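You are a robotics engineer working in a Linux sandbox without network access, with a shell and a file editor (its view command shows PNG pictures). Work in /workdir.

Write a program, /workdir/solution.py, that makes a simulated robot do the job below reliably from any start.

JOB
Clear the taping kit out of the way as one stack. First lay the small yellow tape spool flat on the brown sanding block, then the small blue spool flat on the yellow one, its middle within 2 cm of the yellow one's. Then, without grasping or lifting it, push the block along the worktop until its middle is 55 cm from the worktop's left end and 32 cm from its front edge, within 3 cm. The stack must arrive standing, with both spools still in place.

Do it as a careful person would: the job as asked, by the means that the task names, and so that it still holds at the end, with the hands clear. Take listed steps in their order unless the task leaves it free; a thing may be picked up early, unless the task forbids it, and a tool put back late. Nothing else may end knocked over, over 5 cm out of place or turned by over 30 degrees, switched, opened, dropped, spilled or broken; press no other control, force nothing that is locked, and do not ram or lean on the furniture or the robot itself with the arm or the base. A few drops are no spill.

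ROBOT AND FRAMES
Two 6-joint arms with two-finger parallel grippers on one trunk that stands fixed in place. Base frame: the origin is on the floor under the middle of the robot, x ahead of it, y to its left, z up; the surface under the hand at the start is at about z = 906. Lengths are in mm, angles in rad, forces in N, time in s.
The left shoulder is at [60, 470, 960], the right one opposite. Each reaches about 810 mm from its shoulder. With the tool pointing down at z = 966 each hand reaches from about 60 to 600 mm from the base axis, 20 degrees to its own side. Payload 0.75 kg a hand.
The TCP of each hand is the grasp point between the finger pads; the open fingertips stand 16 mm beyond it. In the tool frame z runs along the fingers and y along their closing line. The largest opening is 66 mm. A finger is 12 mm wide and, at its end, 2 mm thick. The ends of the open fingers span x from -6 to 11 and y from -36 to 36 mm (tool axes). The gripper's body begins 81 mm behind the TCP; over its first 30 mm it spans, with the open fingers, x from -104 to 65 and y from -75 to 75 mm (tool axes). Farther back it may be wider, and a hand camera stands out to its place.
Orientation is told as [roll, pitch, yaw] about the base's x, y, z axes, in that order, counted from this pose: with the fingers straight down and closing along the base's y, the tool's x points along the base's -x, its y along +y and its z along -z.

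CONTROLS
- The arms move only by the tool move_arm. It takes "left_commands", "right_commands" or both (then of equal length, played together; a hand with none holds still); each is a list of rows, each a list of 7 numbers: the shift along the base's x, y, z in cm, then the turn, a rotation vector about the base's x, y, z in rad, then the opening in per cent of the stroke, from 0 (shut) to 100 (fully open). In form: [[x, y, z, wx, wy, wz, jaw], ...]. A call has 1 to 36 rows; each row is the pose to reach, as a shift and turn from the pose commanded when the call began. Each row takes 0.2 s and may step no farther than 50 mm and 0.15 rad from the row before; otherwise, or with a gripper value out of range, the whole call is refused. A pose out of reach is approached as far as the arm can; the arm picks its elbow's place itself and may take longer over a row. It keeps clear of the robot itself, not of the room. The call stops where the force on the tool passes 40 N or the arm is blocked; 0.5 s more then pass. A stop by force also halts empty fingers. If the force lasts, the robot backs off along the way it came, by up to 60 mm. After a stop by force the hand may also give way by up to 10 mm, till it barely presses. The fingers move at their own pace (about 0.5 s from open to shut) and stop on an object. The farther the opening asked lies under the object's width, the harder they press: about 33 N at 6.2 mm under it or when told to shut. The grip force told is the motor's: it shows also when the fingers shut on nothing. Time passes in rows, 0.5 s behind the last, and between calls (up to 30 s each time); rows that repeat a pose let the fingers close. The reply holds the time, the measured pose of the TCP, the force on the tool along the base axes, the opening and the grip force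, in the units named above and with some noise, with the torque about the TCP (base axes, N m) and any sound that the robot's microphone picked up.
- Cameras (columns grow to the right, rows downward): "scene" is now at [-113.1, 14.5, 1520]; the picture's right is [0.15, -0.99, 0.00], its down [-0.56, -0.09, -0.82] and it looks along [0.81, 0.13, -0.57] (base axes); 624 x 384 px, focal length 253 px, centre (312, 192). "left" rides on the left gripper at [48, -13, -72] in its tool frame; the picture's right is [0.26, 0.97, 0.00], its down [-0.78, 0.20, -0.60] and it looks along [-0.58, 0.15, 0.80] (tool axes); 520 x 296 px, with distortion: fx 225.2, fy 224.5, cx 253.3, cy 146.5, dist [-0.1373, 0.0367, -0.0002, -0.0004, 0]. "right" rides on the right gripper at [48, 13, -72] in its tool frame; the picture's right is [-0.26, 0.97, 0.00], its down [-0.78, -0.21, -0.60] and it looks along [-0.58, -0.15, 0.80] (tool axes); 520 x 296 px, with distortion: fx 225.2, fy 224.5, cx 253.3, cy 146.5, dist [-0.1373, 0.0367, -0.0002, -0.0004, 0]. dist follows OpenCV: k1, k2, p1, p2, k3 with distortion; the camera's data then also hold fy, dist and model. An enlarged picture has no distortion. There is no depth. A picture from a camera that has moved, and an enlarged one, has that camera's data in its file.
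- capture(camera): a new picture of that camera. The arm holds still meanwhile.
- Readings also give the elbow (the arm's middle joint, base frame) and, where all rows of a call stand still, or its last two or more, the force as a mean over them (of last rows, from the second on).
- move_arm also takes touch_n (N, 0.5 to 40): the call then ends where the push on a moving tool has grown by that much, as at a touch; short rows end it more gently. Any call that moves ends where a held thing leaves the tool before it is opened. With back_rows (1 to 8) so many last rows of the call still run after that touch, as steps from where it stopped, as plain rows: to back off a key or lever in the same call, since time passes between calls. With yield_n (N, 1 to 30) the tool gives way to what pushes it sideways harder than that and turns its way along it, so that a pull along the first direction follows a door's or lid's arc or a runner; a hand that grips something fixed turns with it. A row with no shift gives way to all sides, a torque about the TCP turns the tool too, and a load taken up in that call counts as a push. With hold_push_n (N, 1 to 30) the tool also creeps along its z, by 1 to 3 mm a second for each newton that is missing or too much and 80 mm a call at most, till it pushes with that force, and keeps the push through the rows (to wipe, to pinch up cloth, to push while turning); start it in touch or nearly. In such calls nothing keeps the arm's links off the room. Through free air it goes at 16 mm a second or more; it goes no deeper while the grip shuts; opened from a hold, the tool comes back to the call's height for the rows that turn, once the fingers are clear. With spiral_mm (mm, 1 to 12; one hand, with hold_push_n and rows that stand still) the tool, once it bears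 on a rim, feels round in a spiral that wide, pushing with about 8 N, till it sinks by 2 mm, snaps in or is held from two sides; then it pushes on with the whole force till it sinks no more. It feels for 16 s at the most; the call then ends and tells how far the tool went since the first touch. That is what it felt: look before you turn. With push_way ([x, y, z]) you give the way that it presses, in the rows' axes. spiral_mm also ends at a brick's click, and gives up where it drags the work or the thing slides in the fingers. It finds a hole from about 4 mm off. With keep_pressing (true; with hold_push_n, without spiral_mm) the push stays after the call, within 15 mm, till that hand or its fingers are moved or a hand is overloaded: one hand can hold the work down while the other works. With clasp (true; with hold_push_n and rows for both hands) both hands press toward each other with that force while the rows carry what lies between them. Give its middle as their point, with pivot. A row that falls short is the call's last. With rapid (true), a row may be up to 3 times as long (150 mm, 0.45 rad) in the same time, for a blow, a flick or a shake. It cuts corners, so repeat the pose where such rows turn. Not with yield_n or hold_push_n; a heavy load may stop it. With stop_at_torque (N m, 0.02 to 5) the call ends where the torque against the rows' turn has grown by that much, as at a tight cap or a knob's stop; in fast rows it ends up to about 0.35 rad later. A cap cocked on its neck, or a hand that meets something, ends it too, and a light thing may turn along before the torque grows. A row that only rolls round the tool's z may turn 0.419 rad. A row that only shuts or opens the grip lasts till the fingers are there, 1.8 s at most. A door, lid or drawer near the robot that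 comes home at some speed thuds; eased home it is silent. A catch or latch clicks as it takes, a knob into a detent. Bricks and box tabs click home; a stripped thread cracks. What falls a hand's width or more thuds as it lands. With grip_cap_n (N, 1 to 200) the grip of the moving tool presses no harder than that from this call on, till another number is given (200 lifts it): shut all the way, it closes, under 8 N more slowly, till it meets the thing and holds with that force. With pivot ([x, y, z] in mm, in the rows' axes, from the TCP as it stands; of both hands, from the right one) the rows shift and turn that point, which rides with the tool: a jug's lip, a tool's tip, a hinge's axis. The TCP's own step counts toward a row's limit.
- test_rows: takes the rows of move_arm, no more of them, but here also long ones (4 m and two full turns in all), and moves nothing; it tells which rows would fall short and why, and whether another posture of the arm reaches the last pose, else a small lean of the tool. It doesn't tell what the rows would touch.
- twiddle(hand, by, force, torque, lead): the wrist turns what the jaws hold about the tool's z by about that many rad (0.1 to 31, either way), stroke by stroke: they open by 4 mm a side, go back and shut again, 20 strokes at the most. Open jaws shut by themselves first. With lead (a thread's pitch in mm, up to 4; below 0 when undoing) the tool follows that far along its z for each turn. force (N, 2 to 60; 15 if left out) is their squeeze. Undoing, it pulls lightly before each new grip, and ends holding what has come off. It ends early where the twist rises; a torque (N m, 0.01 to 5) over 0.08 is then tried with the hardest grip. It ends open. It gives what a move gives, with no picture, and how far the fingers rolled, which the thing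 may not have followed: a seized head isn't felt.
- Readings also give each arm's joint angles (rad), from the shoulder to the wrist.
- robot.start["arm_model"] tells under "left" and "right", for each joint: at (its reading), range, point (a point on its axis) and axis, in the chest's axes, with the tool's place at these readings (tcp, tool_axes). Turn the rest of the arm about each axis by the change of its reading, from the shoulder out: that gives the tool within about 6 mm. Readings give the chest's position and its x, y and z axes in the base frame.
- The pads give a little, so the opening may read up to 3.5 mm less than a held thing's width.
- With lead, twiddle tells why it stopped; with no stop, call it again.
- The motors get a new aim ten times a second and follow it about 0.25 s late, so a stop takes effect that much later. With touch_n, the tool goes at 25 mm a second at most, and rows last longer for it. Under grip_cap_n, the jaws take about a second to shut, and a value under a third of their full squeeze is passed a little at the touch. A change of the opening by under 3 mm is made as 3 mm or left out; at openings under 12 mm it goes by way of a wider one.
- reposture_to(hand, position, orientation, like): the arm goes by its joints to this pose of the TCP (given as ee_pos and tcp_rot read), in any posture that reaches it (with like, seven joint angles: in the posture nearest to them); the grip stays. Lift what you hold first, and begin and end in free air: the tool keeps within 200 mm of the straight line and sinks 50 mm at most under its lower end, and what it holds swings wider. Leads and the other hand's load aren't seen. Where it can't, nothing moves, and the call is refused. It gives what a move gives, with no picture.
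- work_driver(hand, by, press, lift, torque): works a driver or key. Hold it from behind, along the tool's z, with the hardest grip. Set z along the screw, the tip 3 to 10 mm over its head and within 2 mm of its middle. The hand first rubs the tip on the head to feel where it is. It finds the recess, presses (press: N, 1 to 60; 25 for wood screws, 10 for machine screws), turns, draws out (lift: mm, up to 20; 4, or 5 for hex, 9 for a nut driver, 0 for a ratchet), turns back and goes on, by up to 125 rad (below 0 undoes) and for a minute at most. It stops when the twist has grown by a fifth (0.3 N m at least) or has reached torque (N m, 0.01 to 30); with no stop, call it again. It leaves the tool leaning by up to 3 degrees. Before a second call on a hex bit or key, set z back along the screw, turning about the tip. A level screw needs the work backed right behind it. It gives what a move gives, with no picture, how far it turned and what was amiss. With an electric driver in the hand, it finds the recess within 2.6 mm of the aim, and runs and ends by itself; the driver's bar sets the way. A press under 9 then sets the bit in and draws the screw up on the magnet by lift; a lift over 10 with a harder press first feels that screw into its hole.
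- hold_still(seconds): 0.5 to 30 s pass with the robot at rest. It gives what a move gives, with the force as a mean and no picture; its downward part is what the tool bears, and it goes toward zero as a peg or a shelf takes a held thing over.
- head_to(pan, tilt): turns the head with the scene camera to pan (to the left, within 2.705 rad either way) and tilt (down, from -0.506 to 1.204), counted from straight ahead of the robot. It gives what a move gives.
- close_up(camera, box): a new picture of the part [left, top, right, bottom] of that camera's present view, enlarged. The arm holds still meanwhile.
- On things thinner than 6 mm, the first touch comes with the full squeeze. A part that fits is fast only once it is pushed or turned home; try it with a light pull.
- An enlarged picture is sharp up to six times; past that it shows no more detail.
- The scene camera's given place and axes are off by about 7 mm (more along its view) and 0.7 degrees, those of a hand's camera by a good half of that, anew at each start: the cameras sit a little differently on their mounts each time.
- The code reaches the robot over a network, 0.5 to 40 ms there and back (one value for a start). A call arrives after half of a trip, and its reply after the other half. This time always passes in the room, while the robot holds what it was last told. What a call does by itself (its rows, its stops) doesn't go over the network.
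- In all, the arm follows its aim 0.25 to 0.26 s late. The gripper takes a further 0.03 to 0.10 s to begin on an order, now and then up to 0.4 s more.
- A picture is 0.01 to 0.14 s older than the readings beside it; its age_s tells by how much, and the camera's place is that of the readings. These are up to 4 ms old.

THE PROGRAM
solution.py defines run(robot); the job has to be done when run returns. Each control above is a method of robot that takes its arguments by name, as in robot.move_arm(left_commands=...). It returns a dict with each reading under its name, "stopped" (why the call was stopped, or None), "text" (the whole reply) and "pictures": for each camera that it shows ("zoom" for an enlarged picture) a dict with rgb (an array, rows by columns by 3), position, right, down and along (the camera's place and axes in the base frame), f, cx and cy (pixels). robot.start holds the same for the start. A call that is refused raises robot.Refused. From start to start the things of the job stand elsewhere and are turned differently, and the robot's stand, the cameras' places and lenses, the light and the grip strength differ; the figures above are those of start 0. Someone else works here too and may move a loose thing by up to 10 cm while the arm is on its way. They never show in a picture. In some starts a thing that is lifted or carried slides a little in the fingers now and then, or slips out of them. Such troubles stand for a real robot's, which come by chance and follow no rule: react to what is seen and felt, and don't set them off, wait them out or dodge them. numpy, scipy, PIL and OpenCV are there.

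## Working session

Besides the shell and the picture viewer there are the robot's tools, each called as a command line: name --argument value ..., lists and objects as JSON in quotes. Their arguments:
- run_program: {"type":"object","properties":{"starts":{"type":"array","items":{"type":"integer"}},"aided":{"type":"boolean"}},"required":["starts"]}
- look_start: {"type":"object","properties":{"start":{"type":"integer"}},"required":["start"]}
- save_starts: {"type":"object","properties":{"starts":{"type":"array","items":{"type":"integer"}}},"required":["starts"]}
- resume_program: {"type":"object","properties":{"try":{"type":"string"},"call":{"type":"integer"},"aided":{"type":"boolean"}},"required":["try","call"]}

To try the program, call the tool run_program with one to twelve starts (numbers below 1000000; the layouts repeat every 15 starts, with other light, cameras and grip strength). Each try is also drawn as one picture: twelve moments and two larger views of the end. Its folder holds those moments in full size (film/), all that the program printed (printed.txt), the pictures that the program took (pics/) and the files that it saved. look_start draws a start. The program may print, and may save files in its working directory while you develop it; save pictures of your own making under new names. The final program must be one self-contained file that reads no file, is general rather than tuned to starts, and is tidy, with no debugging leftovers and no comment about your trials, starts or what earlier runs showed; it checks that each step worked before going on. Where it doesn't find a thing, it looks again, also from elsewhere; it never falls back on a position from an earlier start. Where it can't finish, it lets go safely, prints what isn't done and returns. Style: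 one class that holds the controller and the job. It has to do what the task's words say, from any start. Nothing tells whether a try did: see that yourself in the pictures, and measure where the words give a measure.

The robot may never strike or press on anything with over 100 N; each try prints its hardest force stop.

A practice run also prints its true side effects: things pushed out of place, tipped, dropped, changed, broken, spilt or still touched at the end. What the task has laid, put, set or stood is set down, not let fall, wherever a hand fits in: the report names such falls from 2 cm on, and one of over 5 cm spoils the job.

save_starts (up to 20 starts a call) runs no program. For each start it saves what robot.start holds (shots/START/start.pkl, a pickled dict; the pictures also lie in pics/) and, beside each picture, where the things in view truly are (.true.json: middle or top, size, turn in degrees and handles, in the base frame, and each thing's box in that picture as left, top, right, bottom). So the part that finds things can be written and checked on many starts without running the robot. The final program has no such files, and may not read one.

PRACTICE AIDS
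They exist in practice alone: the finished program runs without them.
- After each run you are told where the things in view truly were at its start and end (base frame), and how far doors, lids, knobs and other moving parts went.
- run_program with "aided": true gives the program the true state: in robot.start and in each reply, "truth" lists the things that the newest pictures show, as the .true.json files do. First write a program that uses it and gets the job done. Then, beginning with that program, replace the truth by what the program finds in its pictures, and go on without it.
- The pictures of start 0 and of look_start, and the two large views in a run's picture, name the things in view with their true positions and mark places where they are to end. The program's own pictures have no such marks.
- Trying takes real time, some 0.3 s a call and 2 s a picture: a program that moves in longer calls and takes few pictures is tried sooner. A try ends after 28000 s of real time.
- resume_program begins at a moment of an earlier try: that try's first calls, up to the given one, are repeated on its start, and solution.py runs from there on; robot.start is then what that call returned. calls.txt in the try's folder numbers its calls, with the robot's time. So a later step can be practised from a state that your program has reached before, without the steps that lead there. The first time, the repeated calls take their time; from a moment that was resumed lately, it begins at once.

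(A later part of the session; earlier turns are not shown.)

run_program --starts '[1,7,16,22,31,37,46,52,61,67,76,82]' --aided true

```text
start 1: the program ran to its end; ended at 1687 s after 955 calls; force stops 0; side effects: none; picture: runs/031_start1/film.png
truly, at the start (base frame, mm): thread seal tape spool middle [305.0, -216.0, 913.0], turned 35.0 degrees; sanding block middle [400.0, -100.0, 921.0], turned -90.0 degrees; thread seal tape spool middle [402.0, 110.0, 913.0], turned -60.0 degrees; far left unit top drawer middle [466.0, 141.0, 759.0], slid to 0.0 (shut 0.0, open 420.0); microfibre cloth middle [438.0, -511.0, 922.0], its own corners [[482.0, -439.0, 909.0], [520.0, -534.0, 913.0], [456.0, -631.0, 922.0], [428.0, -465.0, 931.0]], 43% lying open
truly, at the end (base frame, mm): thread seal tape spool middle [404.0, 110.0, 943.0], turned 36.0 degrees; sanding block middle [403.0, 110.0, 921.0], turned -91.0 degrees; thread seal tape spool middle [403.0, 110.0, 958.0], turned -94.0 degrees; microfibre cloth middle [438.0, -511.0, 922.0], its own corners [[482.0, -439.0, 909.0], [520.0, -534.0, 913.0], [456.0, -631.0, 922.0], [428.0, -465.0, 931.0]], 43% lying open; inner left unit top drawer middle [457.0, -535.0, 759.0], slid to 0.0 (shut 0.0, open 420.0)
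truly, parts that move: far left unit top drawer slides from 0 (shut) to 420 (open) mm: 0 at the start, 0 to 0 on the way, 0 at the end; inner left unit top drawer slides from 0 (shut) to 420 (open) mm: 0 at the start, 0 to 0 on the way, 0 at the end; far left unit second drawer slides from 0 (shut) to 420 (open) mm: 0 at the start, 0 to 0 on the way, 0 at the end
{'speed': 12} 91 strokes 2.3 m; jumps [91  0  0  0  0] slips [90  1  0  0  0]
{'speed': 60} 180 strokes 4.5 m; jumps [180   0   0   0   0] slips [180   0   0   0   0]

start 7: the program ran to its end; ended at 1920 s after 973 calls; force stops 0; side effects: none; picture: runs/031_start7/film.png
truly, at the start (base frame, mm): thread seal tape spool middle [299.0, -142.0, 913.0], turned 27.0 degrees; sanding block middle [400.0, -100.0, 921.0], turned -90.0 degrees; thread seal tape spool middle [297.0, 102.0, 913.0], turned 126.0 degrees; far left unit top drawer middle [466.0, 141.0, 759.0], slid to 0.0 (shut 0.0, open 420.0); microfibre cloth middle [438.0, -511.0, 922.0], its own corners [[482.0, -439.0, 909.0], [520.0, -534.0, 913.0], [456.0, -631.0, 922.0], [428.0, -465.0, 931.0]], 43% lying open
truly, at the end (base frame, mm): thread seal tape spool middle [408.0, 22.0, 943.0], turned 21.0 degrees; sanding block middle [407.0, 23.0, 921.0], turned -89.0 degrees; thread seal tape spool middle [412.0, 21.0, 958.0], turned 106.0 degrees; microfibre cloth middle [438.0, -511.0, 922.0], its own corners [[482.0, -439.0, 909.0], [520.0, -534.0, 913.0], [456.0, -631.0, 922.0], [428.0, -465.0, 931.0]], 43% lying open; inner left unit top drawer middle [457.0, -535.0, 759.0], slid to 0.0 (shut 0.0, open 420.0)
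truly, parts that move: far left unit top drawer slides from 0 (shut) to 420 (open) mm: 0 at the start, 0 to 0 on the way, 0 at the end; inner left unit top drawer slides from 0 (shut) to 420 (open) mm: 0 at the start, 0 to 0 on the way, 0 at the end; far left unit second drawer slides from 0 (shut) to 420 (open) mm: 0 at the start, 0 to 0 on the way, 0 at the end
{'speed': 12} 153 strokes 3.4 m; jumps [153   0   0   0   0] slips [153   0   0   0   0]
{'speed': 60} 120 strokes 2.7 m; jumps [120   0   0   0   0] slips [120   0   0   0   0]

start 16: the program ran to its end; ended at 1793 s after 952 calls; force stops 0; side effects: none; picture: runs/031_start16/film.png
truly, at the start (base frame, mm): thread seal tape spool middle [305.0, -216.0, 913.0], turned 35.0 degrees; sanding block middle [400.0, -100.0, 921.0], turned -90.0 degrees; thread seal tape spool middle [402.0, 110.0, 913.0], turned -60.0 degrees; microfibre cloth middle [438.0, -511.0, 922.0], its own corners [[482.0, -439.0, 909.0], [520.0, -534.0, 913.0], [456.0, -631.0, 922.0], [428.0, -465.0, 931.0]], 43% lying open; far left unit top drawer middle [466.0, 141.0, 759.0], slid to 0.0 (shut 0.0, open 420.0); inner left unit top drawer middle [457.0, -535.0, 759.0], slid to 0.0 (shut 0.0, open 420.0)
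truly, at the end (base frame, mm): thread seal tape spool middle [443.0, 58.0, 943.0], turned 39.0 degrees; sanding block middle [442.0, 59.0, 921.0], turned -87.0 degrees; thread seal tape spool middle [449.0, 58.0, 958.0], turned -87.0 degrees; microfibre cloth middle [438.0, -511.0, 922.0], its own corners [[482.0, -439.0, 909.0], [520.0, -534.0, 913.0], [456.0, -631.0, 922.0], [428.0, -465.0, 931.0]], 43% lying open; inner left unit top drawer middle [457.0, -535.0, 759.0], slid to 0.0 (shut 0.0, open 420.0)
truly, parts that move: far left unit top drawer slides from 0 (shut) to 420 (open) mm: 0 at the start, 0 to 0 on the way, 0 at the end; inner left unit top drawer slides from 0 (shut) to 420 (open) mm: 0 at the start, 0 to 0 on the way, 0 at the end; far left unit second drawer slides from 0 (shut) to 420 (open) mm: 0 at the start, 0 to 0 on the way, 0 at the end
{'speed': 12} 110 strokes 2.7 m; jumps [110   0   0   0   0] slips [109   1   0   0   0]
{'speed': 60} 162 strokes 3.9 m; jumps [162   0   0   0   0] slips [162   0   0   0   0]

start 22: the program ran to its end; ended at 1799 s after 961 calls; force stops 0; side effects: none; picture: runs/031_start22/film.png
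truly, at the start (base frame, mm): thread seal tape spool middle [299.0, -142.0, 913.0], turned 27.0 degrees; sanding block middle [400.0, -100.0, 921.0], turned -90.0 degrees; thread seal tape spool middle [297.0, 102.0, 913.0], turned 126.0 degrees; far left unit top drawer middle [466.0, 141.0, 759.0], slid to 0.0 (shut 0.0, open 420.0); microfibre cloth middle [438.0, -511.0, 922.0], its own corners [[482.0, -439.0, 909.0], [520.0, -534.0, 913.0], [456.0, -631.0, 922.0], [428.0, -465.0, 931.0]], 43% lying open
truly, at the end (base frame, mm): thread seal tape spool middle [396.0, 20.0, 943.0], turned 23.0 degrees; sanding block middle [396.0, 21.0, 921.0], turned -87.0 degrees; thread seal tape spool middle [398.0, 21.0, 958.0], turned 103.0 degrees; microfibre cloth middle [438.0, -511.0, 922.0], its own corners [[482.0, -439.0, 909.0], [520.0, -534.0, 913.0], [456.0, -631.0, 922.0], [428.0, -465.0, 931.0]], 43% lying open; inner left unit top drawer middle [457.0, -535.0, 759.0], slid to 0.0 (shut 0.0, open 420.0)
truly, parts that move: far left unit top drawer slides from 0 (shut) to 420 (open) mm: 0 at the start, 0 to 0 on the way, 0 at the end; inner left unit top drawer slides from 0 (shut) to 420 (open) mm: 0 at the start, 0 to 0 on the way, 0 at the end; far left unit second drawer slides from 0 (shut) to 420 (open) mm: 0 at the start, 0 to 0 on the way, 0 at the end
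{'speed': 12} 133 strokes 3.1 m; jumps [132   1   0   0   0] slips [132   1   0   0   0]
{'speed': 60} 138 strokes 3.2 m; jumps [138   0   0   0   0] slips [138   0   0   0   0]

start 31: the program ran to its end; ended at 1700 s after 942 calls; force stops 0; side effects: none; picture: runs/031_start31/film.png
truly, at the start (base frame, mm): thread seal tape spool middle [305.0, -216.0, 913.0], turned 35.0 degrees; sanding block middle [400.0, -100.0, 921.0], turned -90.0 degrees; thread seal tape spool middle [402.0, 110.0, 913.0], turned -60.0 degrees; microfibre cloth middle [438.0, -511.0, 922.0], its own corners [[482.0, -439.0, 909.0], [520.0, -534.0, 913.0], [456.0, -631.0, 922.0], [428.0, -465.0, 931.0]], 43% lying open; far left unit top drawer middle [466.0, 141.0, 759.0], slid to 0.0 (shut 0.0, open 420.0)
truly, at the end (base frame, mm): thread seal tape spool middle [398.0, 113.0, 943.0], turned 36.0 degrees; sanding block middle [398.0, 114.0, 921.0], turned -88.0 degrees; thread seal tape spool middle [398.0, 113.0, 958.0], turned -91.0 degrees; microfibre cloth middle [438.0, -511.0, 922.0], its own corners [[482.0, -439.0, 909.0], [520.0, -534.0, 913.0], [456.0, -631.0, 922.0], [428.0, -465.0, 931.0]], 43% lying open; inner left unit top drawer middle [457.0, -535.0, 759.0], slid to 0.0 (shut 0.0, open 420.0)
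truly, parts that move: far left unit top drawer slides from 0 (shut) to 420 (open) mm: 0 at the start, 0 to 0 on the way, 0 at the end; inner left unit top drawer slides from 0 (shut) to 420 (open) mm: 0 at the start, 0 to 0 on the way, 0 at the end; far left unit second drawer slides from 0 (shut) to 420 (open) mm: 0 at the start, 0 to 0 on the way, 0 at the end
{'speed': 12} 115 strokes 2.8 m; jumps [115   0   0   0   0] slips [115   0   0   0   0]
{'speed': 60} 156 strokes 3.8 m; jumps [156   0   0   0   0] slips [154   2   0   0   0]

start 37: the program ran to its end; ended at 1785 s after 955 calls; force stops 0; side effects: none; picture: runs/031_start37/film.png
truly, at the start (base frame, mm): thread seal tape spool middle [299.0, -142.0, 913.0], turned 27.0 degrees; sanding block middle [400.0, -100.0, 921.0], turned -90.0 degrees; thread seal tape spool middle [297.0, 102.0, 913.0], turned 126.0 degrees; microfibre cloth middle [438.0, -511.0, 922.0], its own corners [[482.0, -439.0, 909.0], [520.0, -534.0, 913.0], [456.0, -631.0, 922.0], [428.0, -465.0, 931.0]], 43% lying open; far left unit top drawer middle [466.0, 141.0, 759.0], slid to 0.0 (shut 0.0, open 420.0)
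truly, at the end (base frame, mm): thread seal tape spool middle [396.0, -102.0, 943.0], turned 21.0 degrees; sanding block middle [396.0, -101.0, 921.0], turned -89.0 degrees; thread seal tape spool middle [397.0, -102.0, 958.0], turned 103.0 degrees; microfibre cloth middle [438.0, -511.0, 922.0], its own corners [[482.0, -439.0, 909.0], [520.0, -534.0, 913.0], [456.0, -631.0, 922.0], [428.0, -465.0, 931.0]], 43% lying open; inner left unit top drawer middle [457.0, -535.0, 759.0], slid to 0.0 (shut 0.0, open 420.0)
truly, parts that move: far left unit top drawer slides from 0 (shut) to 420 (open) mm: 0 at the start, 0 to 0 on the way, 0 at the end; inner left unit top drawer slides from 0 (shut) to 420 (open) mm: 0 at the start, 0 to 0 on the way, 0 at the end; far left unit second drawer slides from 0 (shut) to 420 (open) mm: 0 at the start, 0 to 0 on the way, 0 at the end
{'speed': 12} 134 strokes 3.2 m; jumps [134   0   0   0   0] slips [134   0   0   0   0]
{'speed': 60} 136 strokes 3.1 m; jumps [136   0   0   0   0] slips [135   1   0   0   0]

start 46: the program ran to its end; ended at 1733 s after 957 calls; force stops 0; side effects: none; picture: runs/031_start46/film.png
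truly, at the start (base frame, mm): thread seal tape spool middle [305.0, -216.0, 913.0], turned 35.0 degrees; sanding block middle [400.0, -100.0, 921.0], turned -90.0 degrees; thread seal tape spool middle [402.0, 110.0, 913.0], turned -60.0 degrees; far left unit top drawer middle [466.0, 141.0, 759.0], slid to 0.0 (shut 0.0, open 420.0); microfibre cloth middle [438.0, -511.0, 922.0], its own corners [[482.0, -439.0, 909.0], [520.0, -534.0, 913.0], [456.0, -631.0, 922.0], [428.0, -465.0, 931.0]], 43% lying open
truly, at the end (base frame, mm): thread seal tape spool middle [396.0, 114.0, 943.0], turned 37.0 degrees; sanding block middle [396.0, 115.0, 921.0], turned -89.0 degrees; thread seal tape spool middle [397.0, 115.0, 958.0], turned -90.0 degrees; microfibre cloth middle [438.0, -511.0, 922.0], its own corners [[482.0, -439.0, 909.0], [520.0, -534.0, 913.0], [456.0, -631.0, 922.0], [428.0, -465.0, 931.0]], 43% lying open; inner left unit top drawer middle [457.0, -535.0, 759.0], slid to 0.0 (shut 0.0, open 420.0)
truly, parts that move: far left unit top drawer slides from 0 (shut) to 420 (open) mm: 0 at the start, 0 to 0 on the way, 0 at the end; inner left unit top drawer slides from 0 (shut) to 420 (open) mm: 0 at the start, 0 to 0 on the way, 0 at the end; far left unit second drawer slides from 0 (shut) to 420 (open) mm: 0 at the start, 0 to 0 on the way, 0 at the end
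{'speed': 12} 109 strokes 2.8 m; jumps [109   0   0   0   0] slips [109   0   0   0   0]
{'speed': 60} 162 strokes 4.1 m; jumps [162   0   0   0   0] slips [162   0   0   0   0]

start 52: the program ran to its end; ended at 1652 s after 938 calls; force stops 0; side effects: none; picture: runs/031_start52/film.png
truly, at the start (base frame, mm): thread seal tape spool middle [299.0, -142.0, 913.0], turned 27.0 degrees; sanding block middle [400.0, -100.0, 921.0], turned -90.0 degrees; thread seal tape spool middle [297.0, 102.0, 913.0], turned 126.0 degrees; microfibre cloth middle [438.0, -511.0, 922.0], its own corners [[482.0, -439.0, 909.0], [520.0, -534.0, 913.0], [456.0, -631.0, 922.0], [428.0, -465.0, 931.0]], 43% lying open; far left unit top drawer middle [466.0, 141.0, 759.0], slid to 0.0 (shut 0.0, open 420.0); inner left unit top drawer middle [457.0, -535.0, 759.0], slid to 0.0 (shut 0.0, open 420.0)
truly, at the end (base frame, mm): thread seal tape spool middle [401.0, 27.0, 943.0], turned 27.0 degrees; sanding block middle [400.0, 26.0, 921.0], turned -89.0 degrees; thread seal tape spool middle [397.0, 25.0, 958.0], turned 95.0 degrees; microfibre cloth middle [438.0, -511.0, 922.0], its own corners [[482.0, -439.0, 909.0], [520.0, -534.0, 913.0], [456.0, -631.0, 922.0], [428.0, -465.0, 931.0]], 43% lying open; inner left unit top drawer middle [457.0, -535.0, 759.0], slid to 0.0 (shut 0.0, open 420.0)
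truly, parts that move: far left unit top drawer slides from 0 (shut) to 420 (open) mm: 0 at the start, 0 to 0 on the way, 0 at the end; inner left unit top drawer slides from 0 (shut) to 420 (open) mm: 0 at the start, 0 to 0 on the way, 0 at the end; far left unit second drawer slides from 0 (shut) to 420 (open) mm: 0 at the start, 0 to 0 on the way, 0 at the end
{'speed': 12} 92 strokes 2.1 m; jumps [92  0  0  0  0] slips [91  1  0  0  0]
{'speed': 60} 179 strokes 4.0 m; jumps [178   0   0   1   0] slips [172   7   0   0   0]

start 61: the program ran to its end; ended at 1819 s after 961 calls; force stops 0; side effects: none; picture: runs/031_start61/film.png
truly, at the start (base frame, mm): thread seal tape spool middle [305.0, -216.0, 913.0], turned 35.0 degrees; sanding block middle [400.0, -100.0, 921.0], turned -90.0 degrees; thread seal tape spool middle [402.0, 110.0, 913.0], turned -60.0 degrees; microfibre cloth middle [438.0, -511.0, 922.0], its own corners [[482.0, -439.0, 909.0], [520.0, -534.0, 913.0], [456.0, -631.0, 922.0], [428.0, -465.0, 931.0]], 43% lying open; far left unit top drawer middle [466.0, 141.0, 759.0], slid to 0.0 (shut 0.0, open 420.0); inner left unit top drawer middle [457.0, -535.0, 759.0], slid to 0.0 (shut 0.0, open 420.0)
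truly, at the end (base frame, mm): thread seal tape spool middle [398.0, 116.0, 943.0], turned 36.0 degrees; sanding block middle [398.0, 115.0, 921.0], turned -91.0 degrees; thread seal tape spool middle [399.0, 117.0, 958.0], turned -91.0 degrees; microfibre cloth middle [438.0, -511.0, 922.0], its own corners [[482.0, -439.0, 909.0], [520.0, -534.0, 913.0], [456.0, -631.0, 922.0], [428.0, -465.0, 931.0]], 43% lying open; inner left unit top drawer middle [457.0, -535.0, 759.0], slid to 0.0 (shut 0.0, open 420.0)
truly, parts that move: far left unit top drawer slides from 0 (shut) to 420 (open) mm: 0 at the start, 0 to 0 on the way, 0 at the end; inner left unit top drawer slides from 0 (shut) to 420 (open) mm: 0 at the start, 0 to 0 on the way, 0 at the end; far left unit second drawer slides from 0 (shut) to 420 (open) mm: 0 at the start, 0 to 0 on the way, 0 at the end
{'speed': 12} 140 strokes 3.6 m; jumps [140   0   0   0   0] slips [140   0   0   0   0]
{'speed': 60} 133 strokes 3.3 m; jumps [133   0   0   0   0] slips [133   0   0   0   0]

start 67: the program ran to its end; ended at 1876 s after 952 calls; force stops 0; side effects: none; picture: runs/031_start67/film.png
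truly, at the start (base frame, mm): thread seal tape spool middle [299.0, -142.0, 913.0], turned 27.0 degrees; sanding block middle [400.0, -100.0, 921.0], turned -90.0 degrees; thread seal tape spool middle [297.0, 102.0, 913.0], turned 126.0 degrees; microfibre cloth middle [438.0, -511.0, 922.0], its own corners [[482.0, -439.0, 909.0], [520.0, -534.0, 913.0], [456.0, -631.0, 922.0], [428.0, -465.0, 931.0]], 43% lying open; far left unit top drawer middle [466.0, 141.0, 759.0], slid to 0.0 (shut 0.0, open 420.0)
truly, at the end (base frame, mm): thread seal tape spool middle [406.0, 27.0, 943.0], turned 23.0 degrees; sanding block middle [406.0, 29.0, 921.0], turned -88.0 degrees; thread seal tape spool middle [406.0, 27.0, 958.0], turned 129.0 degrees; microfibre cloth middle [438.0, -511.0, 922.0], its own corners [[482.0, -439.0, 909.0], [520.0, -534.0, 913.0], [456.0, -631.0, 922.0], [428.0, -465.0, 931.0]], 43% lying open; inner left unit top drawer middle [457.0, -535.0, 759.0], slid to 0.0 (shut 0.0, open 420.0)
truly, parts that move: far left unit top drawer slides from 0 (shut) to 420 (open) mm: 0 at the start, 0 to 0 on the way, 0 at the end; inner left unit top drawer slides from 0 (shut) to 420 (open) mm: 0 at the start, 0 to 0 on the way, 0 at the end; far left unit second drawer slides from 0 (shut) to 420 (open) mm: 0 at the start, 0 to 0 on the way, 0 at the end
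{'speed': 12} 165 strokes 3.8 m; jumps [164   0   0   1   0] slips [165   0   0   0   0]
{'speed': 60} 105 strokes 2.4 m; jumps [105   0   0   0   0] slips [105   0   0   0   0]

start 76: the program ran to its end; ended at 1767 s after 948 calls; force stops 0; side effects: none; picture: runs/031_start76/film.png
truly, at the start (base frame, mm): thread seal tape spool middle [305.0, -216.0, 913.0], turned 35.0 degrees; sanding block middle [400.0, -100.0, 921.0], turned -90.0 degrees; thread seal tape spool middle [402.0, 110.0, 913.0], turned -60.0 degrees; far left unit top drawer middle [466.0, 141.0, 759.0], slid to 0.0 (shut 0.0, open 420.0); microfibre cloth middle [438.0, -511.0, 922.0], its own corners [[482.0, -439.0, 909.0], [520.0, -534.0, 913.0], [456.0, -631.0, 922.0], [428.0, -465.0, 931.0]], 43% lying open
truly, at the end (base frame, mm): thread seal tape spool middle [403.0, 110.0, 943.0], turned 41.0 degrees; sanding block middle [402.0, 114.0, 921.0], turned -89.0 degrees; thread seal tape spool middle [401.0, 108.0, 958.0], turned -118.0 degrees; microfibre cloth middle [438.0, -511.0, 922.0], its own corners [[482.0, -439.0, 909.0], [520.0, -534.0, 913.0], [456.0, -631.0, 922.0], [428.0, -465.0, 931.0]], 43% lying open; inner left unit top drawer middle [457.0, -535.0, 759.0], slid to 0.0 (shut 0.0, open 420.0)
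truly, parts that move: far left unit top drawer slides from 0 (shut) to 420 (open) mm: 0 at the start, 0 to 0 on the way, 0 at the end; inner left unit top drawer slides from 0 (shut) to 420 (open) mm: 0 at the start, 0 to 0 on the way, 0 at the end; far left unit second drawer slides from 0 (shut) to 420 (open) mm: 0 at the start, 0 to 0 on the way, 0 at the end
{'speed': 12} 127 strokes 3.1 m; jumps [126   0   0   1   0] slips [127   0   0   0   0]
{'speed': 60} 144 strokes 3.5 m; jumps [144   0   0   0   0] slips [143   1   0   0   0]

start 82: the program ran to its end; ended at 1743 s after 952 calls; force stops 0; side effects: none; picture: runs/031_start82/film.png
truly, at the start (base frame, mm): thread seal tape spool middle [299.0, -142.0, 913.0], turned 27.0 degrees; sanding block middle [400.0, -100.0, 921.0], turned -90.0 degrees; thread seal tape spool middle [297.0, 102.0, 913.0], turned 126.0 degrees; far left unit top drawer middle [466.0, 141.0, 759.0], slid to 0.0 (shut 0.0, open 420.0); microfibre cloth middle [438.0, -511.0, 922.0], its own corners [[482.0, -439.0, 909.0], [520.0, -534.0, 913.0], [456.0, -631.0, 922.0], [428.0, -465.0, 931.0]], 43% lying open
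truly, at the end (base frame, mm): thread seal tape spool middle [400.0, 27.0, 943.0], turned 23.0 degrees; sanding block middle [400.0, 29.0, 921.0], turned -88.0 degrees; thread seal tape spool middle [401.0, 25.0, 958.0], turned 105.0 degrees; microfibre cloth middle [438.0, -511.0, 922.0], its own corners [[482.0, -439.0, 909.0], [520.0, -534.0, 913.0], [456.0, -631.0, 922.0], [428.0, -465.0, 931.0]], 43% lying open; inner left unit top drawer middle [457.0, -535.0, 759.0], slid to 0.0 (shut 0.0, open 420.0)
truly, parts that move: far left unit top drawer slides from 0 (shut) to 420 (open) mm: 0 at the start, 0 to 0 on the way, 0 at the end; inner left unit top drawer slides from 0 (shut) to 420 (open) mm: 0 at the start, 0 to 0 on the way, 0 at the end; far left unit second drawer slides from 0 (shut) to 420 (open) mm: 0 at the start, 0 to 0 on the way, 0 at the end
{'speed': 12} 120 strokes 2.9 m; jumps [119   1   0   0   0] slips [120   0   0   0   0]
{'speed': 60} 151 strokes 3.6 m; jumps [151   0   0   0   0] slips [151   0   0   0   0]
```

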